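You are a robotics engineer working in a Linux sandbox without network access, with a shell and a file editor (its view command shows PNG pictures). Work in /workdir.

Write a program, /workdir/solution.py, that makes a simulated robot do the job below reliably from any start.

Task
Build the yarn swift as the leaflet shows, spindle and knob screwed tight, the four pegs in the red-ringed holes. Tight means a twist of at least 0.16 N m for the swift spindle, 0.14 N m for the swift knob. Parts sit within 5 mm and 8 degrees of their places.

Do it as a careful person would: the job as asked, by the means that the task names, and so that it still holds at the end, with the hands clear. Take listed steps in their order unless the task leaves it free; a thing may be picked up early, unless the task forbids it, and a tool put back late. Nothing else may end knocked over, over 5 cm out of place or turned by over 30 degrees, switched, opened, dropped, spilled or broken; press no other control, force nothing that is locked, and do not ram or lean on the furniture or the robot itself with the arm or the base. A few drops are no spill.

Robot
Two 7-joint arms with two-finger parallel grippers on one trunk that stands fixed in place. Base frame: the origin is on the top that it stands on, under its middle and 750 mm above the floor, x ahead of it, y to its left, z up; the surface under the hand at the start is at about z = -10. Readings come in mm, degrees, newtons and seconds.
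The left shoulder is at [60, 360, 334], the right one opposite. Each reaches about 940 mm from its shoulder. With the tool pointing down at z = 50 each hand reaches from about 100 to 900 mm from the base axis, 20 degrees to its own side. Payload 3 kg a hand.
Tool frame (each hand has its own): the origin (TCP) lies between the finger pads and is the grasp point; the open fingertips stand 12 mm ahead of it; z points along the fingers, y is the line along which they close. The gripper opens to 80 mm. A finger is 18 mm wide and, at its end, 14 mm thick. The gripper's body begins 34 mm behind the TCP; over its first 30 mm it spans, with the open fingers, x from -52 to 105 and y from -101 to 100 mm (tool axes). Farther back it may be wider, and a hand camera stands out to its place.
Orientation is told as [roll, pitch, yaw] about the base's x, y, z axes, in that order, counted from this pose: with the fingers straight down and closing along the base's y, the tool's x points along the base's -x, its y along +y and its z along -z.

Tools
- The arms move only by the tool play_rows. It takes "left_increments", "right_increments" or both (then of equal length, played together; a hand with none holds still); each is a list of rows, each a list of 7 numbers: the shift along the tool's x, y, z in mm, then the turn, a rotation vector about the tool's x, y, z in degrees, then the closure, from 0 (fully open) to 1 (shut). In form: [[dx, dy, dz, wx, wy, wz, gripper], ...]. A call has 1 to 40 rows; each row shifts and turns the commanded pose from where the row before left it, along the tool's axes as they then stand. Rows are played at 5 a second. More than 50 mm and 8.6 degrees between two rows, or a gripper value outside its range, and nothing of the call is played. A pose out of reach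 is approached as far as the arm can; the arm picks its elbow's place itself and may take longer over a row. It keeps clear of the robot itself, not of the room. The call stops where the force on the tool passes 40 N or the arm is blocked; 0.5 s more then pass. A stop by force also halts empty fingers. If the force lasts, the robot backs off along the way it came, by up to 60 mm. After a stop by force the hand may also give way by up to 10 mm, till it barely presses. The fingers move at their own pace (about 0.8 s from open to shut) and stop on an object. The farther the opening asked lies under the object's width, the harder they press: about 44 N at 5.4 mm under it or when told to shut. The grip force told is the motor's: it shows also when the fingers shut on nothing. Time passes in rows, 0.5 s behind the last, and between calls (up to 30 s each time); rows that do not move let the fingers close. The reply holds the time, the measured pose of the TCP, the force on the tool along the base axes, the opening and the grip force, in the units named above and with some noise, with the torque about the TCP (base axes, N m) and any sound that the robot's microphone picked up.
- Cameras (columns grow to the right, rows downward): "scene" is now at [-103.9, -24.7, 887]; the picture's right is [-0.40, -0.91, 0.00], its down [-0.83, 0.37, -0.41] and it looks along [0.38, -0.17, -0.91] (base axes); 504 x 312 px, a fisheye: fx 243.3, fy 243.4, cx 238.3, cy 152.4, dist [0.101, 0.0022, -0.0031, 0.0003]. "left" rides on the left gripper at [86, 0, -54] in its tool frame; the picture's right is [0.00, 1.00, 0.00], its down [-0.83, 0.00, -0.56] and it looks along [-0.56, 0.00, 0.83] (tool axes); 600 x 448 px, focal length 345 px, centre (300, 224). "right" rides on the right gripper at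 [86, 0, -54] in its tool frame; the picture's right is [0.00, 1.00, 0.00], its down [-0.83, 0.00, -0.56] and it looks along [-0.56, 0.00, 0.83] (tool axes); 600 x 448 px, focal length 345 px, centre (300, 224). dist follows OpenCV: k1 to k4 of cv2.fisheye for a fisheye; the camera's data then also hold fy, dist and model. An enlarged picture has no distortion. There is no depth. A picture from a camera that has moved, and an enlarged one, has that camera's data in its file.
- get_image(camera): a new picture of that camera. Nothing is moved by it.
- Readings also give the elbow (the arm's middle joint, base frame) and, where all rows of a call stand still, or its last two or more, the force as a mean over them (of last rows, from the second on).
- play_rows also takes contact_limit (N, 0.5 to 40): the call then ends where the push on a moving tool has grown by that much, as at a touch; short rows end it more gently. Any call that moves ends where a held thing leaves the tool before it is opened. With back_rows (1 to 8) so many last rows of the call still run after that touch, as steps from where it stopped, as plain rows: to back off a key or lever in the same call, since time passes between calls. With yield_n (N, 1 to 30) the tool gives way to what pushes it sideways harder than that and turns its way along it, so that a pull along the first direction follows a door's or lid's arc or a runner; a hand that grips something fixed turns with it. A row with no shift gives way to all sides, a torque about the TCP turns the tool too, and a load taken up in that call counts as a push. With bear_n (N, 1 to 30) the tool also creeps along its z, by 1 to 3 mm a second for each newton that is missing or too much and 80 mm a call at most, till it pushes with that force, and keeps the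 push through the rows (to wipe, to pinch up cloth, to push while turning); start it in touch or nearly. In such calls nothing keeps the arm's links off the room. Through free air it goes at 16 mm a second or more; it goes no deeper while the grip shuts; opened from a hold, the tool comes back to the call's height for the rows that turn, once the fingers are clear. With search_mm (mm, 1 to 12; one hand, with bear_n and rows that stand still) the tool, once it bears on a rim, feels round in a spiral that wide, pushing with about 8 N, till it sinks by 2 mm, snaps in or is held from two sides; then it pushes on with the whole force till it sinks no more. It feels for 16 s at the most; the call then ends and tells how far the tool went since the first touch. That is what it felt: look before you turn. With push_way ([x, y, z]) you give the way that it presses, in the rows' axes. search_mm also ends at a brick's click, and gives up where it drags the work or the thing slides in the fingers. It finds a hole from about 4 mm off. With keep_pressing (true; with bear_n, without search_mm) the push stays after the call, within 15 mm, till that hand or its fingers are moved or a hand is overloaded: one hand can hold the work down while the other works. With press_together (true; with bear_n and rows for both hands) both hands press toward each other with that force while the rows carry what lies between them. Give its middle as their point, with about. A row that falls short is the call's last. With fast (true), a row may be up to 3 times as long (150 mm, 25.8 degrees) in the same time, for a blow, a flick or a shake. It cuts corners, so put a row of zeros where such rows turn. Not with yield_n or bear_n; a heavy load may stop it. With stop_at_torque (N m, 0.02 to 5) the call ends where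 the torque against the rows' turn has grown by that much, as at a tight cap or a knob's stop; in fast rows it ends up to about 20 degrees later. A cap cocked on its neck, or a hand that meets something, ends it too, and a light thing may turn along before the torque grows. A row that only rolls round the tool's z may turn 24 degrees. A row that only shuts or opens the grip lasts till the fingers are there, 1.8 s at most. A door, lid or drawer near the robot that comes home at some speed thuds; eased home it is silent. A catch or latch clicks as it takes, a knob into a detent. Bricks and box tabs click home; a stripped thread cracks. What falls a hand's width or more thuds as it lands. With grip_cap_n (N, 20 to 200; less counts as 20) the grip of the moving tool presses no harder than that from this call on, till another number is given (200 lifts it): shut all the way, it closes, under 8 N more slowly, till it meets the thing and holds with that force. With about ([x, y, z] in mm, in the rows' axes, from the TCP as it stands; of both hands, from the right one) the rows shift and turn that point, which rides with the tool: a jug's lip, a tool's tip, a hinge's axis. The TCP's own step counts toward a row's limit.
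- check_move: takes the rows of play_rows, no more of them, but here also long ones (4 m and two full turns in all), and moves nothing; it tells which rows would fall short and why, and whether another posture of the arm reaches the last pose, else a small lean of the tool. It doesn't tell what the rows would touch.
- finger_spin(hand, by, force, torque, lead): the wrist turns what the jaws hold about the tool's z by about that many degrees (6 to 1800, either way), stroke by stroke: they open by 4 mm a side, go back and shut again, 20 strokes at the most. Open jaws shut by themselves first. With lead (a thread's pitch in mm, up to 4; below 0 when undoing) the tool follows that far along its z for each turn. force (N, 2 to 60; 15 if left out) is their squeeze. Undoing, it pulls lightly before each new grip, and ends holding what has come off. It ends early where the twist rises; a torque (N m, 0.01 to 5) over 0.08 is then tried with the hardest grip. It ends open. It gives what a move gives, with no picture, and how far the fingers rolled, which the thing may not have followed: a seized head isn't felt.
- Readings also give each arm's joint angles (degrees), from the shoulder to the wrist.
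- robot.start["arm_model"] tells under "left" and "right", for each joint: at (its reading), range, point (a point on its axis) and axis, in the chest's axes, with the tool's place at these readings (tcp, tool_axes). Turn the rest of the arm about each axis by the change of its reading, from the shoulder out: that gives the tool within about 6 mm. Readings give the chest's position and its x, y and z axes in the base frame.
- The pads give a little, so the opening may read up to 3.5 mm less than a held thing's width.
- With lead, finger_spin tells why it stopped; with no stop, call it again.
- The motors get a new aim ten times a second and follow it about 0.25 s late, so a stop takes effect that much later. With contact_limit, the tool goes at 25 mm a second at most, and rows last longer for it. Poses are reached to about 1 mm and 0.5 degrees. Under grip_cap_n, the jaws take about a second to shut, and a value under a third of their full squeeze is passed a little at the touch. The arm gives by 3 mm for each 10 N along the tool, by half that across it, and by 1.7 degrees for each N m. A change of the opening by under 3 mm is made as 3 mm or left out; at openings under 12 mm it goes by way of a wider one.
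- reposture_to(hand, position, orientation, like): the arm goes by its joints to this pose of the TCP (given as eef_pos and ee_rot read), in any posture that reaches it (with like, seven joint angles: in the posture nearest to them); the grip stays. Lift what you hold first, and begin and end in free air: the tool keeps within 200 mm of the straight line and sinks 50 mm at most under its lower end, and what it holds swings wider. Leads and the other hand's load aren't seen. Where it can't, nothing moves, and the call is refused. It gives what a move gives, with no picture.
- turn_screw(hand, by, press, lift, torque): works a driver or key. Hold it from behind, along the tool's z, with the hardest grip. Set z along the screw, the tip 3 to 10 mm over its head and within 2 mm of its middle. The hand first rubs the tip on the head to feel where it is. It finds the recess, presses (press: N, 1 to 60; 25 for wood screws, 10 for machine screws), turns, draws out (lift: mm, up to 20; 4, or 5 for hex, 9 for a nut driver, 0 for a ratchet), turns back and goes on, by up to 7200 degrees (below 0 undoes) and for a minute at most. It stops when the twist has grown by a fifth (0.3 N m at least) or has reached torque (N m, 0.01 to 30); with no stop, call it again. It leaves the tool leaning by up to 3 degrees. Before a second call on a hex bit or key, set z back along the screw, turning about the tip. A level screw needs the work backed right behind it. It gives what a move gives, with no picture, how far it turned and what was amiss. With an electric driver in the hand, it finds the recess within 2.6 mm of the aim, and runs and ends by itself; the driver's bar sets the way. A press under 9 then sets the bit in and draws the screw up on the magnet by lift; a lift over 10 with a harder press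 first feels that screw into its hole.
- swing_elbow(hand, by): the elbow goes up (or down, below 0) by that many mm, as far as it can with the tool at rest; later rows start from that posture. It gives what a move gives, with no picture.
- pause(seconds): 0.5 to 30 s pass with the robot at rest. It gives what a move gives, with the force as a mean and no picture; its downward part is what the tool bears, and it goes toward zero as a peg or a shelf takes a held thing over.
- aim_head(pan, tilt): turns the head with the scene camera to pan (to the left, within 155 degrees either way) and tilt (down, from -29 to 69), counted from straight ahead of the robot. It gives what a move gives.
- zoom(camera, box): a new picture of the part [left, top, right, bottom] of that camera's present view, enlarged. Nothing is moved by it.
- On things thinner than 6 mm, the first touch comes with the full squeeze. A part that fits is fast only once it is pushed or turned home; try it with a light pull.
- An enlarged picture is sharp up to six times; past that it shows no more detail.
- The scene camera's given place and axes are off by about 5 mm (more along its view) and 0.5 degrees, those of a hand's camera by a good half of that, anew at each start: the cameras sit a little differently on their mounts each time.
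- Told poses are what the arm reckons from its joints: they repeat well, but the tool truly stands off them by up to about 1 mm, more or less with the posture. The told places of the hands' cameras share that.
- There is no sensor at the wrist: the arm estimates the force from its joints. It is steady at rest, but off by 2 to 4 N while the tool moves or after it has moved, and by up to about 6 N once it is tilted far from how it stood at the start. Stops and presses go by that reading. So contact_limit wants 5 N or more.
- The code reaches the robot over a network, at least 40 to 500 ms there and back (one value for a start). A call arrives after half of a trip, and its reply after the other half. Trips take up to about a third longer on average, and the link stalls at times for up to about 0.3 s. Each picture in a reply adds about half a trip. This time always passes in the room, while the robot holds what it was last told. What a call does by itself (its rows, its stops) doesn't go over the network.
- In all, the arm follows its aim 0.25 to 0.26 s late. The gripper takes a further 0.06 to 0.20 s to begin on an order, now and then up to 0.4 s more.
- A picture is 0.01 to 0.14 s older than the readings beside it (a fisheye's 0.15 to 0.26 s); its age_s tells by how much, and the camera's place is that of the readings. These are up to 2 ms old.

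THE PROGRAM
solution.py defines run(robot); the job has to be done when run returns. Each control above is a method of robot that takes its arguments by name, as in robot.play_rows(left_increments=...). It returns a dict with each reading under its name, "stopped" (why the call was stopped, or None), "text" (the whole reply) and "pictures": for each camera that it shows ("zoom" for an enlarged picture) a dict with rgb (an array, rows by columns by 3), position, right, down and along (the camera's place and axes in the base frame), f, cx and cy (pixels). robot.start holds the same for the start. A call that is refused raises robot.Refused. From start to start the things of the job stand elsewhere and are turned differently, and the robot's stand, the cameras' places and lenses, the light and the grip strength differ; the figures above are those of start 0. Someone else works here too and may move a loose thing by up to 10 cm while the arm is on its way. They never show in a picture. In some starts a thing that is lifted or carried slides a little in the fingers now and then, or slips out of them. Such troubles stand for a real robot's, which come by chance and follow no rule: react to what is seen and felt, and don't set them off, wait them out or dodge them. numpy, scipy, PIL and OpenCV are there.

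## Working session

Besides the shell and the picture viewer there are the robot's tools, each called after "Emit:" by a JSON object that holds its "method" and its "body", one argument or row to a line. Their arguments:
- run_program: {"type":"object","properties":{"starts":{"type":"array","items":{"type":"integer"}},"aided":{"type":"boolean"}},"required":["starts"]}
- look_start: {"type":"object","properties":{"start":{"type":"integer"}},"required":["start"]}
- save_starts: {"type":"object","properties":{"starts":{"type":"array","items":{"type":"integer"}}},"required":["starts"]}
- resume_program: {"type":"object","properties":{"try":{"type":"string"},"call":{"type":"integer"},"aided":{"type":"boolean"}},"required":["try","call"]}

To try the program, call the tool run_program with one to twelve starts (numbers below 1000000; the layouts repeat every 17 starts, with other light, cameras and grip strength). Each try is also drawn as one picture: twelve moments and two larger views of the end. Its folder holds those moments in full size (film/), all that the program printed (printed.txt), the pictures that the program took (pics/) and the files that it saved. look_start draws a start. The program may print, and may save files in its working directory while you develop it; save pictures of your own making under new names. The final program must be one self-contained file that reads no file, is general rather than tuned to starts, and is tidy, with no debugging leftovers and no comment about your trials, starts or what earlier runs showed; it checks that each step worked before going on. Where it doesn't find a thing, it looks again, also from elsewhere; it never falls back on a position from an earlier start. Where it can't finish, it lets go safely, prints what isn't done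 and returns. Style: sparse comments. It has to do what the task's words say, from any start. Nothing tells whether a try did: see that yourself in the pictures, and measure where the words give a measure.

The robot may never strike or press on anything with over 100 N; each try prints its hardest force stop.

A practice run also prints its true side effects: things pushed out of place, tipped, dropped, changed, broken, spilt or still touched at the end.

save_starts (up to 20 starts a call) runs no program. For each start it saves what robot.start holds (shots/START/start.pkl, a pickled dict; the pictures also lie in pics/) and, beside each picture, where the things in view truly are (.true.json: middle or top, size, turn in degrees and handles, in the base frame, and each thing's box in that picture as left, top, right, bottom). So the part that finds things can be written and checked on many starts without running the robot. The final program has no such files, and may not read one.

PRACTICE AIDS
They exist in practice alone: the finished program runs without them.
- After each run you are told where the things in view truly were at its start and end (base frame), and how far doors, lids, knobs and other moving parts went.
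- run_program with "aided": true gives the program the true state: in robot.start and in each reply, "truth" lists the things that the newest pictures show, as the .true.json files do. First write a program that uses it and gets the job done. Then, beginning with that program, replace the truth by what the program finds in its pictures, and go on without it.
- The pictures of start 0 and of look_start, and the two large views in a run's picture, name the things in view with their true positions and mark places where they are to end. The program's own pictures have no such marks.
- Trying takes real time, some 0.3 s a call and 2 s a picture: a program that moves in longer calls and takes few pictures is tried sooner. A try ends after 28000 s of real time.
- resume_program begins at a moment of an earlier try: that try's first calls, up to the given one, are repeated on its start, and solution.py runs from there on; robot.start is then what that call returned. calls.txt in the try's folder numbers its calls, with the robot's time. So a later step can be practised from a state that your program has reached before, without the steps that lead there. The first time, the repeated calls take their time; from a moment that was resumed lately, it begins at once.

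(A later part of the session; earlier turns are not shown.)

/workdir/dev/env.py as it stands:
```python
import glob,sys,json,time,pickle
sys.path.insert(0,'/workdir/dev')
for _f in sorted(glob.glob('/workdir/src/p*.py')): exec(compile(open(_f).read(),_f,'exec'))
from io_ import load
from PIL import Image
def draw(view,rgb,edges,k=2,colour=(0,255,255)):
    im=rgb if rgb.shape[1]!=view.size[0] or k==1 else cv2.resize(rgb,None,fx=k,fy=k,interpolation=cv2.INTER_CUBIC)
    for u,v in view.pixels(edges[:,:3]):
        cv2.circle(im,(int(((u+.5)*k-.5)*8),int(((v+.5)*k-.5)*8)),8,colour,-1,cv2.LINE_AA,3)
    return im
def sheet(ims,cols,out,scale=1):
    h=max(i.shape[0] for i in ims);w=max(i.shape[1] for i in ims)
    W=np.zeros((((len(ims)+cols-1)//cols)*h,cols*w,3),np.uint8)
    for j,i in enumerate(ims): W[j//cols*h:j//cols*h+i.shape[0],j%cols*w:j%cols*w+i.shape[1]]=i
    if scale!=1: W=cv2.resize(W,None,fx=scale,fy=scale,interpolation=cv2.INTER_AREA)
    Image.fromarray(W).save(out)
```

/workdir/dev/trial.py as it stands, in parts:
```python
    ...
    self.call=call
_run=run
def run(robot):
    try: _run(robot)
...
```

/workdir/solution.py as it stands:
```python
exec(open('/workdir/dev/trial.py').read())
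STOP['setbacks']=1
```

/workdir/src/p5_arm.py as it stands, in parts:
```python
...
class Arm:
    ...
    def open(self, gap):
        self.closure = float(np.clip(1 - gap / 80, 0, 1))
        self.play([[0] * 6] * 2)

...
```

```bash
cd /workdir && cat src/p5_arm.py src/p6_cell.py
```

```text
# ---------------------------------------------------------------- one arm

class Arm:
    def __init__(self, cell, name):
        self.cell, self.name, self.side = cell, name, SIDES[name]
        self.linkage = Linkage(self.side)
        self.closure = float(np.clip(1 - self.gap / 80, 0, 1))
        self.load, self.hold, self.grip = None, None, None
        self.trail, self.barred = [], []
        picture = cell.robot.start['pictures'][name]
        self.lens = {key: picture[key] for key in ('f', 'cx', 'cy')}
        self.size = np.array(picture['rgb'].shape[1::-1])
        self.mount = inv(self.tool) @ frame(picture['position'], picture['along'], np.array(picture['right']))
        self.mount_error = np.eye(4)

    def reading(self, key):
        return np.array(self.cell.readings[f'{self.name}_{key}'], float)

    @property
    def other(self):
        return next(arm for arm in self.cell.arms if arm is not self)

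    @property
    def joints(self):
        return self.reading('joint angles')

    @property
    def gap(self):
        return float(self.reading('finger_gap'))

    @property
    def tool(self):
        turn = Rotation.from_euler('xyz', self.reading('ee_rot'), degrees=True)
        return shift(self.reading('eef_pos')) @ spin(turn.as_rotvec(degrees=True)) @ DOWN

    @property
    def gripping(self):
        return self.closure == 1 and self.gap > 4

    def tool_balls(self):
        load = [place_balls(self.hold, self.load.balls())] if self.load else []
        return np.vstack([HAND_BALLS, finger_balls(self.gap), *load])

    def body(self, q=None):
        links, tool = self.linkage.balls(self.joints if q is None else q)
        return np.vstack([links[0], place_balls(tool[0], self.tool_balls())])

    # planning

    def crowding(self, q, carried, solids, other):
        """For each posture and ball: 0 with all the room it wants, 1 at a touch."""
        links, tool = self.linkage.balls(q)
        balls = np.hstack([links[:, 2:], place_balls(tool, carried)])
        room = np.minimum(solid_distance(balls[..., :3], solids), ball_distance(balls, other) - 10)
        first, last = links.shape[1] - 2, links.shape[1] - 2 + len(HAND_BALLS)
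        room[:, first:] = np.minimum(room[:, first:], ball_distance(balls[:, first:], links[:, :3]))
        room[:, :last] = np.minimum(room[:, :last], balls[:, :last, 2] - self.cell.table)
        return np.maximum(1 - (room - balls[..., 3]) / balls[..., 4], 0)

    def reach(self, path, gap, solids, limit=np.inf, other=None, rolling=False):
        """The cost of running the tool through the poses of `path`, and the posture to begin in."""
        carried, solids = np.vstack([HAND_BALLS, finger_balls(gap)] + [ROLLING_BALLS] * rolling), solids + KEEP_OUT
        poses = [path[-1]] + [T for a, b in zip(path[::-1], path[-2::-1]) for T in between(a, b, 40, 20)[1:]]
        balls = place_balls(np.array(poses), carried)
        if (solid_distance(balls[..., :3], solids) - balls[..., 3] < .1 * balls[..., 4]).any():
            return np.inf, None
        q = self.linkage.postures(path[-1])
        q = q[np.argsort(strain(q))]
        q = q[np.unique(np.round(q[:, [0, 2]] / 25), axis=0, return_index=True)[1]] if len(q) else q
        q = q[np.argsort(strain(q))][:8]
        q = q[strain(q) < limit]
        if not len(q):
            return np.inf, None
        track, cost = [q], strain(q)
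        for T in poses[1:]:
            q, miss = self.linkage.follow(q, T)
            swing = abs(q - track[-1]).max(1)
            cost = np.maximum(cost, strain(q) + np.where((miss < .5) & (swing < 30), 0, np.inf))
            track.append(q)
        other = self.other.body(REST) if other is None else other
        crowding = self.crowding(np.vstack(track), carried, solids, other).reshape(len(track), len(q), -1).max(0)
        cost = cost + 10 * (crowding ** 2).sum(1) + np.where(crowding.max(1) < .9, 0, np.inf)
        return cost.min() + 40 * sum(near(T, old, 60, 20) for T in path for old in self.barred), q[cost.argmin()]

    def route(self, goal, floor, avoid):
        """Postures that lead to `goal` through free air."""
        carried, solids, other = self.tool_balls(), self.cell.solids() + KEEP_OUT, self.other.body()
        nodes = [self.joints, goal]
        for q, slant in itertools.product(nodes[:2], (0, 1)):
            T = self.linkage.chain(q)[2][0]
            for distance in (40, 80, 120, 160, 200, 240):
                q = self.linkage.follow(np.atleast_2d(q), shift(distance * unit(Z + slant * outward(T[:3, 3]))) @ T)[0][0]
                nodes.append(q)
        for q1, (q2, q4), share in itertools.product(range(-30, 91, 30), ((-35, 138), (-10, 118), (-25, 110)), (0, .5, 1)):
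            nodes.append([q1, q2, 0, q4, 0, 180 - q2 - q4, goal[6] + share * (self.joints[6] - goal[6])])
        nodes = np.array(nodes)
        nodes = nodes[(np.arange(len(nodes)) < 2) | np.isfinite(strain(nodes))]

        def tightness(track):
            balls = place_balls(self.linkage.chain(track)[2], carried)
            depth = floor - (balls[..., 2] - balls[..., 3]).min(1)
            return np.column_stack([self.crowding(track, carried, solids, other), depth / 60])

        allowed = np.maximum(tightness(nodes[:2]).max(0) + .05, .3)
        length = norm((nodes[:, None] - nodes) * [1, 1, 1, 1, .6, .6, .3], axis=-1) + 15
        checked = set()
        while True:
            before = dijkstra(length, indices=0, return_predecessors=True)[1]
            if before[1] < 0:
                raise Setback(f'no free way for the {self.name} arm')
            way = [1]
            while way[0]:
                way.insert(0, before[way[0]])
            legs = set(zip(way, way[1:])) - checked
            if not legs:
                return nodes[way]
            for i, j in legs:
                track = np.linspace(nodes[i], nodes[j], 2 + int(abs(nodes[i] - nodes[j]).max() / 3))
                refused = any(abs(track - q).max(1).min() < 4 for q in avoid)
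                if refused or (tightness(track) > allowed).any():
                    length[i, j] = np.inf
                checked.add((i, j))

    # moving

    def travel(self, goal):
        """Goes to a posture, above all that stands on the table."""
        self.retreat()
        self.barred.append(self.linkage.chain(goal)[2][0])
        avoid = []
        while len(avoid) < 3:
            way = self.route(goal, self.cell.floor, avoid)
            try:
                for a, b in zip(way, way[1:]):
                    steps = np.linspace(a, b, 2 + int(abs(a - b)[:6].max() / 45))
                    for last, q in zip(steps, steps[1:]):
                        T = self.linkage.chain(q)[2][0]
                        angles = Rotation.from_matrix((T @ DOWN)[:3, :3]).as_euler('xyz', degrees=True)
                        reply = self.cell.call('reposture_to', hand=self.name, position=T[:3, 3].tolist(),
                                               orientation=angles.tolist(), like=q.tolist())
                        if reply['stopped']:
                            raise Setback(f'the {self.name} arm was stopped: {reply["stopped"]}')
                self.barred.pop()
                self.play([[0] * 6])
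                return
            except self.cell.robot.Refused:
                avoid.append((last + q) / 2)
        raise Setback(f'the {self.name} arm found no way')

    @property
    def parked(self):
        return abs(self.joints - REST).max() < 6

    def park(self):
        if not self.parked:
            self.travel(REST)

    def visit(self, goal):
        self.other.park()
        self.travel(goal)

    def play(self, rows, **options):
        """Plays rows of shift and turn at the present closure; tells why they stopped, if they did."""
        rows = [[*map(float, row), self.closure] for row in rows]
        for first in range(0, len(rows), 40):
            reply = self.cell.call('play_rows', **{f'{self.name}_increments': rows[first:first + 40]}, **options)
            if reply['stopped']:
                return reply['stopped']
        return None

    def move(self, goal, step=30., **options):
        """Moves the tool in a straight line."""
        return self.trace(between(self.tool, goal, step, 7), **options)

    def trace(self, poses, **options):
        steps = [inv(a) @ b for a, b in zip(poses, poses[1:])]
        return self.play([[*T[:3, 3], *rotvec(T)] for T in steps] + [[0] * 6], **options)

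    def go(self, goal, touch=10., exact=False):
        """Moves through air that should be free, and makes sure of arriving."""
        for _ in range(3):
            if near(self.tool, goal, *((.2, .15) if exact else (1.5, 1))):
                return
            start = self.tool
            if self.move(goal, contact_limit=touch):
                self.move(shift(unit(start[:3, 3] - goal[:3, 3]) * 10) @ self.tool)
                break
        if not near(self.tool, goal, 2, 1.5):
            self.barred.append(goal)
            raise Setback(f'the {self.name} hand did not get through')

    def rise(self, height):
        self.move(shift(0, 0, height) @ self.tool)

    def retreat(self):
        """Goes back through the points that were marked on the way in."""
        while self.trail:
            self.move(shift(self.trail.pop() - self.tool[:3, 3]) @ self.tool, 15)

    def roll(self, angle, sink=0., **options):
        """Turns the tool clockwise about its own axis."""
        count = 1 + int(abs(angle) / 22)
        return self.play([[0, 0, sink / count, 0, 0, angle / count]] * count, **options)

    def wind(self, reading):
        self.roll(self.side * (self.joints[6] - reading))

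    @property
    def roll_left(self):
        return self.side * (self.joints[6] - STROKE[self.side][1])

    def turn_about(self, point, angle, sink=0.):
        """Turns the tool clockwise about the upright line through a point."""
        self.trace([shift(point - t * sink * Z) @ spin(Z, -t * angle) @ shift(-point) @ self.tool
                    for t in np.linspace(0, 1, 2 + int(abs(angle) / 8))])

    def open(self, gap):
        self.closure = float(np.clip(1 - gap / 80, 0, 1))
        self.play([[0] * 6] * 2)

    def shut(self, cap=200.):
        self.closure = 1.
        self.play([[0] * 6] * 3, grip_cap_n=cap)

    # looking

    def faces(self, point):
        p = carry(inv(self.tool @ self.mount), point)
        return (abs(p[:2]) < .9 * p[2] * self.size / 2 / self.lens['f']).all()

    def look(self, points=None, margin=15.):
        """A picture from the hand's camera, enlarged on the given points."""
        tool = self.tool
        box = np.array([[0, 0], self.size])
        if points is not None:
            p = carry(inv(tool @ self.mount), np.atleast_2d(points))
            depth = np.maximum(p[:, 2:], 30)
            uv = [self.lens['cx'], self.lens['cy']] + self.lens['f'] * (p[:, :2] + margin * np.array([[[-1]], [[1]]])) / depth
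            low, high = np.clip(uv.min((0, 1)), 0, self.size), np.clip(uv.max((0, 1)), 0, self.size)
            half = self.size / 2 * max(((high - low) / self.size).max(), .22)
            middle = np.clip((low + high) / 2, half, self.size - half)
            box = np.array([middle - half, middle + half])
        picture = self.cell.call('zoom', camera=self.name, box=np.round(box).astype(int).ravel().tolist())['pictures']['zoom']
        links = np.vstack([self.body()[:5], self.other.body()])
        return View(picture, tool @ self.mount_error @ inv(tool),
                    FIXTURES + place_solids(tool, finger_solids(self.gap)) + ball_solids(links))



def adjust_mount(foot, sights, lens, gap):
    """Fits the foot and the error of a hand camera's mount to pictures of the foot and, last, of the finger pads.

    The unknowns: the foot's move (7), the mount's error (6) and the arm's drift at the far height (2).
    """
    def observe(x, start, chosen):
        for tool, view, far in chosen:
            def move(y):
                y = y + start
                subject = tool if far is None else shift(*(far * y[13:]), 0) @ nudge(foot.pose, y[:7])
                return inv(nudge(tool @ shift(lens), y[7:13])) @ subject
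            edges = carry_edges(move(x), pad_edges(gap)) if far is None else view.expected_edges(foot, [], move(x))
            yield view, edges, lambda y: view.pixels(carry(move(y) @ inv(move(x)), edges[:, :3]))

    def improve(start, chosen, spread, reach):
        x, score = solve(lambda x: observe(x, start, chosen), spread, reach)
        return start + x, score

    x, spread = np.zeros(15), [15, 15, 8, 0, 0, 0, .03, 3, 3, 3, .25, .25, .25, .5, .5]
    for reach in (20, 8, 4):
        x, _ = improve(x, sights[:-1], spread, reach)
    both = np.concatenate([sights[0][0][:3, 2], np.eye(15)[9, 3:]])
    x, _ = max((improve(x + depth * both, sights[-1:], [0] * 7 + [1] * 3 + [0] * 5, 2) for depth in range(-12, 13, 2)),
               key=lambda option: option[1])
    for reach in (3, 1.5):
        x, score = improve(x, sights, spread, reach)
    return foot.moved(nudge(foot.pose, x[:7]), score), nudge(shift(lens), x[7:13])

# ---------------------------------------------------------------- the robot and what it knows

AREA = np.array([(-100., -740.), (720., 740.)])
WALLS = [brick((790, -2000, -500), (900, 2000, 2000)), brick((-500, -900, -500), (900, -800, 2000))]
LIKELY, SURE = .36, .42


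class Cell:
    def __init__(self, robot):
        self.robot, self.readings = robot, robot.start
        self.things, self.built, self.furniture, self.mirages = [], [], FIXTURES + WALLS, []
        self.table, self.scale, self.floor = -5., 1., 300.
        self.head_error = np.eye(4)
        self.arms = [Arm(self, name) for name in SIDES]

    def call(self, name, **arguments):
        reply = getattr(self.robot, name)(**arguments)
        if 'left_eef_pos' in reply:
            self.readings = reply
        return reply

    def solids(self, skip=()):
        skip = [*skip] + [arm.load for arm in self.arms]
        return self.furniture + [solid for thing in self.things if thing not in skip for solid in thing.solids()]

    def park(self):
        for arm in sorted(self.arms, key=lambda arm: -arm.side * arm.tool[1, 3]):
            arm.park()

    def overview(self):
        """The table from the head, put together from enlarged pictures."""
        self.park()
        self.call('aim_head', pan=0, tilt=68)
        whole = self.call('get_image', camera='scene')['pictures']['scene']
        size, middle = np.array(whole['rgb'].shape[1::-1]), np.array([whole['cx'], whole['cy']])
        boxes = [(-.9, -.7, .9, .45)] + [(u - .28, v - .19, u + .28, v + .19) for u in (-.5, .5, 0) for v in (.2, -.15)]
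        picture = dict(whole, f=850., cx=850., cy=650., rgb=np.zeros((1050, 1700, 3), np.uint8))
        for box in boxes:
            box = np.clip(middle + whole['f'] * np.reshape(box, (2, 2)), 0, size)
            part = self.call('zoom', camera='scene', box=np.round(box).astype(int).ravel().tolist())['pictures']['zoom']
            k = picture['f'] / part['f']
            warp = np.array([[k, 0, picture['cx'] - .5 - k * (part['cx'] - .5)], [0, k, picture['cy'] - .5 - k * (part['cy'] - .5)]])
            cv2.warpAffine(part['rgb'], warp, (1700, 1050), picture['rgb'], cv2.INTER_LINEAR, cv2.BORDER_TRANSPARENT)
        return View(picture, self.head_error, [solid for arm in self.arms for solid in ball_solids(arm.body())])

    def peer(self, point, distance, slants=(25, 12, 40)):
        """Aims a hand's camera at a point; returns that arm, or None where neither can."""
        best, solids = (np.inf, None, None), self.solids()
        around = [solid for solid in solids if solid_distance(point, [solid]) > 0]
        for slant, turn, arm in itertools.product(slants, range(0, 360, 45), self.arms):
            extra = .3 * abs(slant - slants[0]) + 3 * arm.parked
            camera = shift(point) @ spin(Z, turn) @ DOWN @ spin(Y, -slant) @ shift(0, 0, -distance) @ spin(Z, 90)
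            if extra < best[0] and solid_distance(np.linspace(point, camera[:3, 3], 40)[4:], around).min() > 12:
                cost, q = arm.reach([camera @ inv(arm.mount)], arm.gap, solids, best[0] - extra)
                if cost + extra < best[0]:
                    best = cost + extra, arm, q
        _, arm, q = best
        if arm:
            arm.visit(q)
        return arm

    def outlooks(self):
        """Pictures of the whole table: from the head, then piece by piece from the hands."""
        yield self.overview()
        for x, y in ((250, -520), (250, 520), (450, -220), (450, 220), (170, 0), (0, -560), (0, 560)):
            arm = self.peer(np.array([x, y, self.table + 50]), 420)
            if arm:
                arm.open(80)
                yield arm.look()

    def refine(self, view, thing, solids, reach):
        """A copy of a loose thing, moved to where it fits the picture best."""
        tip = 6 if thing.kind == 'knob' and lean(thing.pose) > 45 else 1 if thing.kind in ('peg', 'leaflet') else .1
        growth = 0 if self.built else .05
        pivot = shift(*thing.middle[:2], self.table if growth else thing.spot[2])
        return thing.moved(*fit(view, [thing], [reach * 2, reach * 2, .4, tip, tip, 4, growth], reach, pivot, solids))

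    def candidates(self, view, kind, rest, solids, area=AREA, count=10):
        """The likeliest places of a kind of thing that rests in a given way, the best first."""
        form, T, step, slack = rest
        coarse, spots = (np.mgrid[area[0, 0]:area[1, 0]:pitch, area[0, 1]:area[1, 1]:pitch, :1].reshape(3, -1).T
                         + self.table * Z for pitch in (20, 1.3 * slack))
        seen = coarse + 12 * Z
        seen = view.frames(seen, -20) & ~view.hides(seen + unit(view.eye - seen) * 15, view.blockers + solids)
        spots = spots[cKDTree(coarse[seen]).query(spots, distance_upper_bound=25)[0] < 25]
        thing = Thing(kind, form, scaled(T, self.scale), self.scale)
        if not len(spots):
            return []
        if isinstance(thing.shape, Bar) and lean(T) < 45:
            rings = [T[:3, 3] for T in search(view, Thing('ring', 'ring', np.eye(4), self.scale), [0], spots, 2., 40)]
            rings.sort(key=lambda ring: -redness(view, ring + 22 * self.scale * Z, self.scale))
            moves = [T for ring in rings[:count // 2]
                     for T in search(view, thing, np.arange(0, 360, step), ring[None], slack, 1)]
        else:
            moves = search(view, thing, np.arange(0, 360, step), spots, slack, count)
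        sizes = (.95, 1, 1.05) if not self.built else (1,)
        found = [self.refine(view, thing.moved(move * [size, size, size, 1]), solids, 2 * slack)
                 for move in moves for size in sizes]
        for guess in found:
            edges = guess.edges(view.eye, 6)[:, :3]
            shown = view.frames(edges) & ~view.hides(edges, view.blockers + solids)
            guess.score *= (shown.sum() / max(len(shown), 1)) ** .4
        return sorted((guess for guess in found if solid_distance(guess.middle, solids) > 3), key=lambda guess: -guess.score)

    def track(self, arm, thing):
        """Brings a loose thing's pose up to date with the hand's camera; tells whether it was seen."""
        solids, guess = self.solids([thing]), thing
        for again in (False, True):
            if again:
                view, area = arm.look(thing.middle, 190), thing.middle[:2] + [[-270], [270]]
                guesses = [guess for rest in RESTS[thing.kind] for guess in self.candidates(view, thing.kind, rest, solids, area, 6)]
                guess = max(guesses, key=lambda guess: guess.score, default=thing)
            found = self.refine(arm.look(guess.spine, 45), guess, solids, 7)
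            if found.score > SURE:
                thing.form, thing.pose, thing.score = found.form, found.pose, found.score
                return True
        return False

    def discover(self, view, kind):
        """A thing of this kind that the picture suggests and a close look bears out."""
        for rest in RESTS[kind]:
            tried = 0
            for guess in self.candidates(view, kind, rest, self.solids()):
                known = any(old.form == guess.form and norm(old.middle - guess.middle) < 15 for old in self.mirages)
                if guess.score > LIKELY and tried < 2 and not known:
                    tried += 1
                    arm = self.peer(guess.middle, 300)
                    if arm and self.track(arm, guess):
                        return guess
                    self.mirages.append(guess)
        return None

    def survey(self, kinds):
        """Finds those of the listed things whose places are not known."""
        views, fresh, self.mirages = [], self.outlooks(), []
        for count, kind in enumerate(kinds, 1):
            if len(self.every(kind)) >= kinds[:count].count(kind):
                continue
            for view in itertools.chain(list(views), fresh):
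                views = [view] + [old for old in views if old is not view]
                thing = self.discover(view, kind)
                if thing:
                    self.things.append(thing)
                    break
            else:
                raise Setback(f'the {kind} was not found')

    def leave_stand(self, thing):
        self.furniture = self.furniture + place_solids(thing.pose, STANDS.get(thing.form, []), thing.scale)
        thing.form = thing.kind

    def forget(self, thing):
        self.leave_stand(thing)
        self.things.remove(thing)

    def every(self, kind):
        return [thing for thing in self.things if thing.kind == kind]

    def orient(self):
        """Finds the leaflet and the foot; the foot tells the kit's size, the table's height and the cameras' errors."""
        self.things = []
        view = self.overview()
        for kind in ('leaflet', 'foot'):
            self.things += [guess for guess in self.candidates(view, kind, RESTS[kind][0], self.solids())[:1] if guess.score > SURE]
        if not self.every('foot'):
            raise Setback('the foot was not found')
        foot = self.things[-1]
        measures = [measure for measure in (self.calibrate(arm, foot) for arm in self.arms) if measure]
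        if not measures:
            raise Setback('the foot is out of reach')
        self.table, self.scale = np.mean([(measure.spot[2], measure.scale) for measure in measures], axis=0)
        seen = view.eye + (foot.spot - view.eye) * self.scale / foot.scale
        foot.pose, foot.scale = shift(*measures[-1].spot[:2], self.table), self.scale
        self.head_error = shift(foot.spot - seen)
        self.built, self.floor = [foot], self.table + 140

    def calibrate(self, arm, foot):
        """Measures the foot and how the hand's camera really sits, from two heights and four rolls of the wrist."""
        top = foot.at(0, 0, 70)
        options = []
        for slant, turn, roll in itertools.product((0, 12, 24, -15, -30), (0, -40, 40), (0, 180)):
            aim = shift(top) @ spin(Z, heading(top - arm.linkage.shoulder) + turn) @ spin(Y, slant) @ spin(Z, roll) @ DOWN
            cost, q = arm.reach([aim @ shift(0, 0, -230), aim @ shift(0, 0, -80)], 24, self.solids(), rolling=True)
            options.append((cost + .2 * abs(slant), q))
        cost, q = min(options, key=lambda option: option[0])
        if cost == np.inf:
            return None
        arm.mount_error = np.eye(4)
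        arm.open(24)
        arm.visit(np.append(q[:6], 90))
        foot, sights = self.refine(arm.look(foot.middle, 130), foot, [], 24), []
        if foot.score < SURE:
            raise Setback('the foot is not where it was seen')
        for far, reading in ((1, 90), (1, -90), (0, -180), (0, 0)):
            arm.wind(reading)
            if len(sights) == 2:
                arm.go(arm.tool @ shift(0, 0, 150), 15)
            arm.play([[0] * 6])
            sights.append((arm.tool, arm.look(foot.middle, 105), far))
        sights.append((arm.tool, arm.look(carry(arm.tool, pad_edges(arm.gap)[:, :3]), 12), None))
        foot, arm.mount_error = adjust_mount(foot, sights, arm.mount[:3, 3], arm.gap)
        if foot.score < SURE:
            raise Setback(f'the {arm.name} camera could not be set true')
        return foot
```

```bash
cd /workdir && cat src/p7_handling.py src/p8_job.py
```

```text
# ---------------------------------------------------------------- taking and carrying

# Where the jaws may take a part: offset along its x, height, width between the pads, tilts of the hand.
GRIPS = {
    'spindle': [(0, 101, 12, (0,)), (0, 42, 36, (-90, -75, -105, -120)), (0, 30, 36, (90, 105))],
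    'washer': [(0, 9, 56, (0, 12, -12))],
    'dark arm': [(36, 15, 30, (0,)), (46, 15, 30, (0, 15, -15, -30))],
    'pale arm': [(36, 15, 30, (0,)), (46, 15, 30, (0, 15, -15, -30))],
    'knob': [(0, 26, 32, (0, 15, -15, 30))],
    'peg': [(0, 89, 13, (0, 15, -15, 30, -30, 45, -45))],
}
# How far over its seat a held part leaves that seat in the camera's sight.
SIGHT = {'spindle': 55, 'washer': 80, 'dark arm': 60, 'pale arm': 60, 'knob': 32, 'peg': 42}
SCREWED = ('spindle', 'knob')
DETOUR, GRIP_CAP = 120., 38.
Grip = namedtuple('Grip', 'pose width opening cost')
Option = namedtuple('Option', 'cost arm grip pose path posture', defaults=[np.inf] + [None] * 5)


def grips(thing):
    s = thing.scale
    return [Grip(shift(x * s, 0, height * s) @ DOWN @ spin(Y, tilt), width * s, min(width * s + 22, 80),
                 4 * rank + .5 * abs((tilt + 45) % 90 - 45))
            for rank, (x, height, width, tilts) in enumerate(GRIPS[thing.kind]) for tilt in tilts]


def alike(thing, pose):
    """The poses in which a part looks as it does in this one."""
    return [pose @ spin(Z, angle) for angle in range(0, 360, 180 if isinstance(thing.shape, Bar) else 30)]


def facing(pose, model, step=0):
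    """The turn about its own z, in whole steps if any are given, that makes a pose face as the model does."""
    angle = heading((inv(pose) @ model)[:3, 0])
    return spin(Z, step * round(angle / step) if step else angle)


def cheapest(options):
    return min(options, key=lambda option: option[0], default=Option())


def paths(point, low, high):
    """Ways down to a point, as offsets from it, with their costs: straight, or slanting in under a shoulder."""
    out = outward(point)
    return [([high * Z, low * Z], 0), ([.6 * high * out + .75 * high * Z, low * Z], 8),
            ([.8 * high * out + (low + 15) * Z, low * Z], 16)]


class Handling(Cell):
    def approach(self, arm, grip, thing, poses, ways, solids):
        """The best way for an arm to come down on a part in one of the poses."""
        best = Option()
        for (path, extra), pose in itertools.product(ways, poses):
            tool, extra = pose @ grip.pose, extra + grip.cost
            if extra >= best.cost or abs(tool[2, 1]) > .15 or lean(tool @ DOWN) > 50:
                continue
            balls = place_balls(pose, thing.balls())
            if (solid_distance(balls[:, :3] + np.linspace(*path, 6)[:, None], solids) > balls[:, 3]).all():
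                poses = [shift(offset) @ tool for offset in path] + [tool]
                cost, q = arm.reach(poses, grip.opening, solids, best.cost - extra)
                best = cheapest([best, Option(cost + extra, arm, grip, pose, path, q)])
        return best

    def delivery(self, arm, grip, thing, seat):
        """The best way for an arm that has this grip on a part to bring it to its seat."""
        solids, extra = self.solids([thing] + self.every('spindle')), 0
        if thing.kind in SCREWED:
            axial = grips(thing)[0]
            extra = min(arm.reach([pose @ axial.pose], axial.opening, solids, rolling=True)[0] for pose in alike(thing, seat)[::4])
            if extra == np.inf or lean(grip.pose @ DOWN) > 35:
                return Option()
        ways = paths(seat[:3, 3], SIGHT[thing.kind], 100)
        option = self.approach(arm, grip, thing, alike(thing, seat), ways, solids)
        return option._replace(cost=option.cost + 2 * extra)

    def pickup(self, thing, seat):
        """The best way to take a part, if possible such that the same hand can fit it."""
        best, top = Option(), max(thing.edges(thing.spot + 1e3 * Z, 4)[:, 2])
        for grip, arm in itertools.product(grips(thing), self.arms):
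            if 2 * grip.cost < best.cost:
                ways = paths(thing.spot, max(top - (thing.pose @ grip.pose)[2, 3], 6) + 21, 170)
                option = self.approach(arm, grip, thing, alike(thing, thing.pose), ways, self.solids([thing]))
                if option.cost < best.cost:
                    onward = self.delivery(arm, grip, thing, seat).cost
                    if onward > DETOUR:
                        onward = DETOUR + min(self.delivery(arm.other, grips(thing)[0], thing, seat).cost, DETOUR)
                    best = cheapest([best, option._replace(cost=option.cost + onward)])
        return best

    def close_on(self, arm, thing, grip):
        arm.shut(GRIP_CAP)
        if not -4 < arm.gap - grip.width < 2.5:
            arm.open(grip.opening)
            raise Setback(f'the jaws missed the {thing.kind}')
        arm.load, arm.hold, arm.grip = thing, inv(grip.pose), grip

    def release(self, arm):
        arm.load.pose, arm.load = arm.tool @ arm.hold, None
        arm.open(arm.grip.opening)

    def take(self, thing, option):
        _, arm, grip, thing.pose, path, posture = option

        def grasp():
            tool = thing.pose @ grip.pose
            return shift(0, 0, max(self.table + 12.6 + 9 * abs(tool[2, 0]) - tool[2, 3], 0)) @ tool

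        arm.open(grip.opening)
        arm.visit(posture)
        for offset in path:
            arm.go(shift(offset) @ grasp())
            if arm.faces(thing.middle) and not self.track(arm, thing):
                self.forget(thing)
                raise Setback(f'the {thing.kind} is gone')
            if not near(thing.pose, option.pose, 10, 8):
                raise Setback(f'the {thing.kind} has moved')
            arm.trail.append(grasp()[:3, 3] + offset)
        arm.go(shift(path[-1]) @ grasp(), exact=True)
        arm.go(grasp(), 8, exact=True)
        self.close_on(arm, thing, grip)
        arm.hold = inv(grasp()) @ thing.pose
        self.leave_stand(thing)
        arm.retreat()

    def inspect(self, arm):
        """Sees how the part now sits between the fingers."""
        thing, tool = arm.load, arm.tool
        if not arm.gripping:
            raise Setback(f'the {thing.kind} slipped out')
        thing.pose = tool @ arm.hold
        view = arm.look(thing.spine, 32)

        def refit(x, z, turn):
            start = nudge(tool, [x, 0, z, 0, turn, 0])
            move, score = fit(view, [thing.moved(start)], [2, .3, 2, .5, 2, .5], 2.5, start @ tool)
            return move @ start, score

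        move, score = refit(0, 0, 0)
        if score < .6:
            slides = itertools.product((0, -4, 4), (0, -4, 4, 8), (0, -5, 5, -10, 10))
            move, score = max((refit(*slide) for slide in slides), key=lambda option: option[1])
        if score < .3:
            raise Setback(f'the {thing.kind} is not seen in the hand')
        thing.pose, thing.score = move @ thing.pose, score
        arm.hold = inv(tool) @ thing.pose

    def hand_over(self, giver):
        """Passes a part that was taken lying to the other hand, which takes it by its top."""
        thing, taker, grip = giver.load, giver.other, grips(giver.load)[0]
        solids, back, best = self.solids(), shift(0, 0, -80), (np.inf, None, None)
        for spot, turn in itertools.product([(380, 0, 330), (330, 0, 420), (420, 80, 420)], (0, 180)):
            tool = shift(spot) @ spin(X, -45 * giver.side) @ spin(Z, 90 + turn) @ DOWN
            cost, q = giver.reach([tool @ back, tool], giver.grip.opening, solids)
            if cost < best[0]:
                q = giver.linkage.follow(q[None], tool)[0][0]
                for pose in alike(thing, tool @ giver.hold):
                    more, posture = taker.reach([pose @ grip.pose @ back, pose @ grip.pose], grip.opening, solids, other=giver.body(q))
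                    best = cheapest([best, (cost + more, q, posture)])
        if best[0] == np.inf:
            raise Setback(f'no room to pass the {thing.kind} on')
        giver.visit(best[1])
        taker.open(grip.opening)
        taker.travel(best[2])
        thing.pose = giver.tool @ giver.hold
        for distance, reach in ((45, 12), (0, 3)):
            if not giver.gripping:
                raise Setback(f'the {thing.kind} slipped out')
            view = taker.look(thing.spine, 32)
            move, score = fit(view, [thing], [reach, 2, reach, 1, reach / 2, 1], reach, giver.tool)
            if score < .3:
                raise Setback(f'the {thing.kind} is not seen in the other hand')
            thing.pose = move @ thing.pose
            taker.trail.append(taker.tool[:3, 3])
            taker.go(thing.pose @ facing(thing.pose, taker.tool @ inv(grip.pose)) @ grip.pose @ shift(0, 0, -distance), 12, exact=True)
        self.close_on(taker, thing, grip)
        self.release(giver)
        giver.move(giver.tool @ back)
        taker.trail = []
        giver.park()

    def set_down(self, arm, seat):
        """Stands the held part on the table, where it can be taken anew with a grip that suits its seat."""
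        thing, solids = arm.load, self.solids()
        grip, foot = arm.grip._replace(pose=inv(arm.hold)), self.built[0]
        spots = np.mgrid[200:521:40, -400:401:40, :1].reshape(3, -1).T + self.table * Z
        room = np.minimum(solid_distance(spots[:, None] + thing.balls()[:, :3], solids).min(1), norm(spots - foot.spot, axis=1) - 200)
        options = []
        for spot in spots[np.argsort(.1 * norm(spots - foot.spot, axis=1) - np.minimum(room, 90))[:12]]:
            option = self.approach(arm, grip, thing, alike(thing, shift(spot)), paths(spot, 40, 170), solids)
            if option.arm:
                after = self.pickup(Thing(thing.kind, thing.kind, option.pose, thing.scale), seat).cost
                options.append(option._replace(cost=option.cost + min(after, 500)))
        option = cheapest(options)
        if not option.arm:
            raise Setback(f'no room to set the {thing.kind} down')
        arm.visit(option.posture)
        for offset in option.path:
            arm.go(shift(offset) @ option.pose @ grip.pose)
            arm.trail.append(arm.tool[:3, 3])
        arm.move(shift(0, 0, -.5) @ option.pose @ grip.pose, 2, contact_limit=6)
        self.release(arm)
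        thing.pose = option.pose
        arm.retreat()


# ---------------------------------------------------------------- the job

ORDER = ['spindle', 'washer', 'dark arm', 'pale arm', 'knob'] + ['peg'] * 4
# Over the table: where a part's underside ends up, and where it begins to enter.
HEIGHTS = {'spindle': (56, 70), 'washer': (141.3, 181), 'dark arm': (145.3, 181), 'pale arm': (145.3, 181),
           'knob': (169.3, 181), 'peg': (151.3, 167.3)}
# The thread's pitch, the height at which it takes, and the twist that is asked for.
THREADS = {'spindle': (1.5, 66, .16), 'knob': (1.25, 177, .14)}
FIRST_TURN = 240.


class Job(Handling):
    def __init__(self, robot):
        super().__init__(robot)
        self.cross, self.holes = 0., [0, 90, 180, 270]

    def part(self, kind):
        return next(thing for thing in self.built if thing.kind == kind)

    def loose(self, kind):
        return [thing for thing in self.every(kind) if thing not in self.built]

    def seat(self, kind, hole=None):
        """Where a part belongs, as the swift now stands."""
        middle = shift(self.built[0].at(0, 0, HEIGHTS[kind][0]))
        if kind == 'peg':
            return middle @ spin(Z, self.cross + (self.holes[0] if hole is None else hole)) @ shift(140 * self.scale, 0, 0)
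        return middle @ spin(Z, self.cross + 90 * (kind == 'pale arm'))

    def choose_cross(self):
        """Settles the angle of the arms that leaves the most room for all that follows."""
        real, options = self.things, []
        for self.cross in range(0, 180, 15):
            self.things, cost = list(real), 0
            parts = [self.loose(kind)[0] for kind in ORDER[2:5]]
            parts += sorted(self.loose('peg'), key=lambda peg: -solid_distance(peg.spot, KEEP_OUT))
            for thing, hole in zip(parts, [0, 0, 0] + self.holes):
                seat = self.seat(thing.kind, hole)
                cost += min(self.pickup(thing, seat).cost, 60 if thing.kind == 'knob' else 400)
                self.things.remove(thing)
                placed = Thing(thing.kind, thing.kind, seat, thing.scale)
                if isinstance(thing.shape, Bar):
                    cost += np.maximum(60 - solid_distance(placed.spine[[0, -1]], self.solids(parts)), 0).sum()
                self.things.append(placed)
            options.append((cost, self.cross))
        self.things, self.cross = real, cheapest(options)[1]

    def watch(self, arm, kind, point):
        """Brings the swift's place and the angle of its arms up to date, looking where a part is to go."""
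        names = {'spindle': ['foot'], 'washer': ['spindle'], 'dark arm': ['spindle'],
                 'pale arm': ['spindle', 'dark arm']}.get(kind, ['spindle', 'dark arm', 'pale arm'])
        marks = [self.part(name) for name in names]
        solids = self.solids(marks) + (arm.load.solids() if arm.load else [])
        view = arm.look(point, {'spindle': 70, 'pale arm': 55}.get(kind, 40))
        move, score = fit(view, marks, [3, 3, .1, .05, .05, 3], 5, shift(self.built[0].at(0, 0, 145)), solids)
        if score < .3:
            raise Setback('the swift is not where it was')
        self.follow_swift(move)
        return view

    def follow_swift(self, move):
        for thing in self.built:
            thing.pose = move @ thing.pose
        self.cross += heading(move[:3, 0])

    def bring(self, thing):
        """Gets a part into a hand that can fit it; returns the way to its seat."""
        for _ in range(4):
            seat = self.seat(thing.kind)
            arm = next((arm for arm in self.arms if arm.load is thing), None)
            if not arm:
                option = self.pickup(thing, seat)
                if not option.arm:
                    raise Setback(f'the {thing.kind} cannot be reached')
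                self.take(thing, option)
                arm = option.arm
            if not arm.gripping:
                raise Setback(f'the {thing.kind} slipped out')
            option = self.delivery(arm, arm.grip._replace(pose=inv(arm.hold)), thing, seat)
            if option.cost < DETOUR:
                return option
            if lean(arm.hold @ DOWN) > 55:
                self.hand_over(arm)
            else:
                self.set_down(arm, seat)
        raise Setback(f'the {thing.kind} cannot be brought to its place')

    def insert(self, thing, option):
        """Lines the held part up by sight and lowers it till it sits, or till its thread is about to take."""
        arm, kind, s = option.arm, thing.kind, self.scale
        bar = isinstance(thing.shape, Bar)

        def tool_at(offset):
            seat = self.seat(kind)
            return shift(offset) @ seat @ facing(seat, arm.tool @ arm.hold, 180 if bar else 0) @ inv(arm.hold)

        arm.visit(option.posture)
        for offset in option.path[bar:]:
            aside = 75 * arm.tool[:3, 1] * np.sign(dot(arm.tool[:3, 1], outward(option.pose[:3, 3]))) * bar
            arm.go(tool_at(offset + aside))
            self.inspect(arm)
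            self.watch(arm, kind, self.seat(kind)[:3, 3] + 16 * Z)
            arm.trail.append(tool_at(offset)[:3, 3])
        low, entry = np.multiply(HEIGHTS[kind], s)
        if kind in SCREWED:
            arm.go(tool_at((entry - low + 20) * Z))
            arm.turn_about(self.seat(kind)[:3, 3], -max(FIRST_TURN - arm.roll_left, 0))
        arm.go(tool_at((entry - low + 6) * Z), exact=True)
        rest = THREADS[kind][1] * s - low if kind in SCREWED else {'washer': 1.5, 'peg': 1.}.get(kind, .3)
        arm.move(tool_at((rest - 2.5 * (kind in SCREWED)) * Z), 1.5, contact_limit=6)
        proud = arm.tool[2, 3] - tool_at(rest * Z)[2, 3]
        if proud > 2 or not arm.gripping:
            raise Setback(f'the {kind} did not go in')

    def screw(self, arm, thing):
        """Turns a part that stands on its thread down, until the fingers slip on it with more than the twist asked for."""
        kind, s = thing.kind, self.scale
        pitch, start, twist = THREADS[kind]
        axis, rest = self.seat(kind)[:3, 3], (start - HEIGHTS[kind][0]) * s
        arm.turn_about(axis, FIRST_TURN, pitch * FIRST_TURN / 360)
        pressed = arm.tool
        arm.move(shift(0, 0, 3) @ pressed, .6)
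        if arm.tool[2, 3] - pressed[2, 3] > 2.3:
            raise Setback(f'the thread of the {kind} did not take')
        self.release(arm)
        rest -= pitch * FIRST_TURN / 360
        height, width = (125 * s - 33, 36 * s) if kind == 'spindle' else (26 * s, 32 * s)
        for _ in range(16):
            arm.open(width + 12)
            arm.wind(STROKE[arm.side][0])
            arm.go(frame(axis + (max(rest, 0) + height) * Z, -Z, arm.tool[:3, 0]), 8, exact=True)
            arm.shut(GRIP_CAP)
            if rest < -.2 and self.is_tight(arm, twist):
                arm.open(width + 20)
                return
            stroke = arm.roll_left
            arm.roll(stroke, np.clip(rest, 0, pitch * stroke / 360), stop_at_torque=.45)
            rest -= pitch * (stroke - arm.roll_left) / 360
        raise Setback(f'the {kind} did not get tight')

    def is_tight(self, arm, twist):
        """Turns on in small steps, as the torque reading is only good as a mean of many."""
        arm.roll(30, stop_at_torque=.45)
        twists = []
        for _ in range(48):
            arm.roll(4)
            twists.append(arm.reading('torque')[2])
            doubt = .25 / np.sqrt(len(twists))
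            if len(twists) >= 12 and abs(abs(np.mean(twists)) - twist) > doubt:
                break
        return abs(np.mean(twists)) > twist

    def add(self, kind):
        if kind == 'dark arm' and not any(arm.load for arm in self.arms):
            self.choose_cross()
        held = [arm.load for arm in self.arms if arm.load]
        thing = held[0] if held else min(self.loose(kind), key=lambda thing: self.pickup(thing, self.seat(kind)).cost)
        option = self.bring(thing)
        self.insert(thing, option)
        if kind in SCREWED:
            self.screw(option.arm, thing)
        else:
            self.release(option.arm)
        thing.pose = self.seat(kind)
        option.arm.retreat()
        self.built.append(thing)
        if kind == 'peg':
            self.holes.pop(0)

    def recover(self):
        """Lets go of what is no longer held and backs out."""
        for arm in self.arms:
            if arm.load and not arm.gripping:
                self.forget(arm.load)
                arm.load = None
            if not arm.load and arm.closure == 1:
                arm.open(arm.gap + 20)
            arm.retreat()

    def build(self):
        for arm in self.arms:
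            arm.rise(max(340 - arm.tool[2, 3], 0))
        setbacks = 0
        while len(self.built) <= len(ORDER):
            try:
                if not self.built:
                    self.orient()
                self.survey(ORDER)
                self.add(ORDER[len(self.built) - 1])
                setbacks = 0
            except Setback:
                setbacks += 1
                if setbacks > 8:
                    raise
                self.recover()
        self.park()


def run(robot):
    Job(robot).build()
```

```bash
cd /workdir && python - <<'E'
s=open('dev/trial.py').read()
s=s.replace("_run=run\n","Job.__init__=_ji\n_run=run\n")
open('dev/trial.py','w').write(s)
E
df -h /workdir | tail -1; du -sh runs; ls runs
```

```text
/dev/vda        252G  1.7G   80G   3% /
242M	runs
002_start11
003_start11
004_start11
005_start11
007_start12
008_start12
009_start12
010_start12
011_start12
012_start12
013_start12
014_start12
015_start12
016_start12
017_start12
018_start12
018_start3
019_start100
019_start101
020_start102
020_start103
020_start106
020_start107
020_start108
020_start110
020_start112
020_start113
020_start116
021_start111
022_start111
023_start111
024_start115
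```

Emit:
{"method": "run_program", "body": {
  "starts": [115],
  "aided": true
}}

```text
start 115: the program ran to its end; ended at 218 s after 138 calls; force stops 0; side effects: swift spindle is still touched; picture: runs/025_start115/film.png
truly, at the start (base frame, mm): limestone swift foot middle [387.0, 166.0, 26.0], turned -174.0 degrees; brass washer middle [400.0, 4.0, 17.0], turned -129.0 degrees; dark swift arm middle [443.0, 288.0, 3.0], turned -3.0 degrees; pale swift arm middle [467.0, 454.0, 3.0], turned 24.0 degrees; skein peg middle [338.0, -193.0, 52.0], turned -111.0 degrees; skein peg middle [322.0, -237.0, 52.0], turned -111.0 degrees; skein peg middle [305.0, -280.0, 52.0], turned -111.0 degrees; skein peg middle [289.0, -324.0, 52.0], turned -111.0 degrees; swift spindle middle [239.0, 91.0, 10.0], turned -132.0 degrees; swift knob middle [291.0, -112.0, 10.0], turned -115.0 degrees; leaflet middle [571.0, -220.0, 136.0], turned -90.0 degrees; washer block middle [400.0, 4.0, 8.0], turned -129.0 degrees; peg block middle [314.0, -259.0, 3.0], turned -111.0 degrees
truly, at the end (base frame, mm): limestone swift foot middle [387.0, 166.0, 26.0], turned -174.0 degrees; brass washer middle [400.0, 4.0, 17.0], turned -129.0 degrees; dark swift arm middle [443.0, 288.0, 3.0], turned -3.0 degrees; pale swift arm middle [467.0, 454.0, 3.0], turned 24.0 degrees; skein peg middle [305.0, -280.0, 52.0], turned -111.0 degrees; skein peg middle [289.0, -324.0, 52.0], turned -111.0 degrees; swift spindle middle [238.0, 90.0, 180.0], turned -32.0 degrees; washer block middle [400.0, 4.0, 8.0], turned -129.0 degrees; peg block middle [314.0, -259.0, 3.0], turned -111.0 degrees
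built 0 setbacks ['138 no room to pass the spindle on', '138 no room to pass the spindle on']
```

```bash
cd /workdir && cat runs/025_start115/log.txt; ls runs/025_start115/v | wc -l
```

```text
  36  cal left (array([387.1, 165.8,  -7.2]), np.float64(0.934), 0.85)
  59  cal right (array([386.8, 165.9,  -6.8]), np.float64(0.933), 0.85)
  59 orient -7.0 0.933 [386.8 165.9  -7. ] [array([ 4.4,  0.9, -3.7,  2.2,  0.1,  1.9]), array([-4.6,  3.8,  5.5,  1. ,  0.8, -2.2])]
  76  track r spindle True 0.54>0.79 [238.5  90.3   9.7] [ 1.3 -0.4 -0.1]
  79  track r washer on block True 0.55>0.86 [399.7   4.    5.9] [ 0.8  0.7 -0.1]
  83  track r dark arm True 0.80>0.86 [443.6 288.4   3.2] [ 0.1 -0.2 -0. ]
  91  track l pale arm True 0.70>0.86 [467.5 453.6   3.3] [-1.1 -1.4  0. ]
  95  track l knob True 0.42>0.73 [ 291.3 -111.8    9.7] [ 3.5  1.  -0. ]
  99  track l peg in block True 0.62>0.73 [ 289.6 -324.1   59.2] [ 3.7  1.7 -0. ]
 102  track l peg in block True 0.54>0.75 [ 305.8 -280.6   59.1] [ 3.   0.8 -0.1]
 117  track r peg in block True 0.43>0.68 [ 321.7 -236.9   59. ] [ 28.9 103.5  -0.3]
 122  track r peg in block True 0.43>0.73 [ 338.4 -193.3   59.1] [ 45.5 147.2  -0.1]
 122 take spindle right cost 128 tilt 0 [  0.   0. 170.] [ 70.   1.  -1. 143.   0.  36.  21.]
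 127  track r spindle True 0.79>0.78 [238.8  91.    9.7] [0.3 0.7 0. ]
 129  track r spindle True 0.78>0.74 [238.8  90.9   9.9] [-0.  -0.1  0.2]
 136  gap 32.9 of 33.6 28.0 [ 0.4 -0.6 -1.4]
 138 hand_over right
 138 SETBACK no room to pass the spindle on
 138 hand_over right
 138 SETBACK no room to pass the spindle on
60
```

View /workdir/runs/025_start115/film.png

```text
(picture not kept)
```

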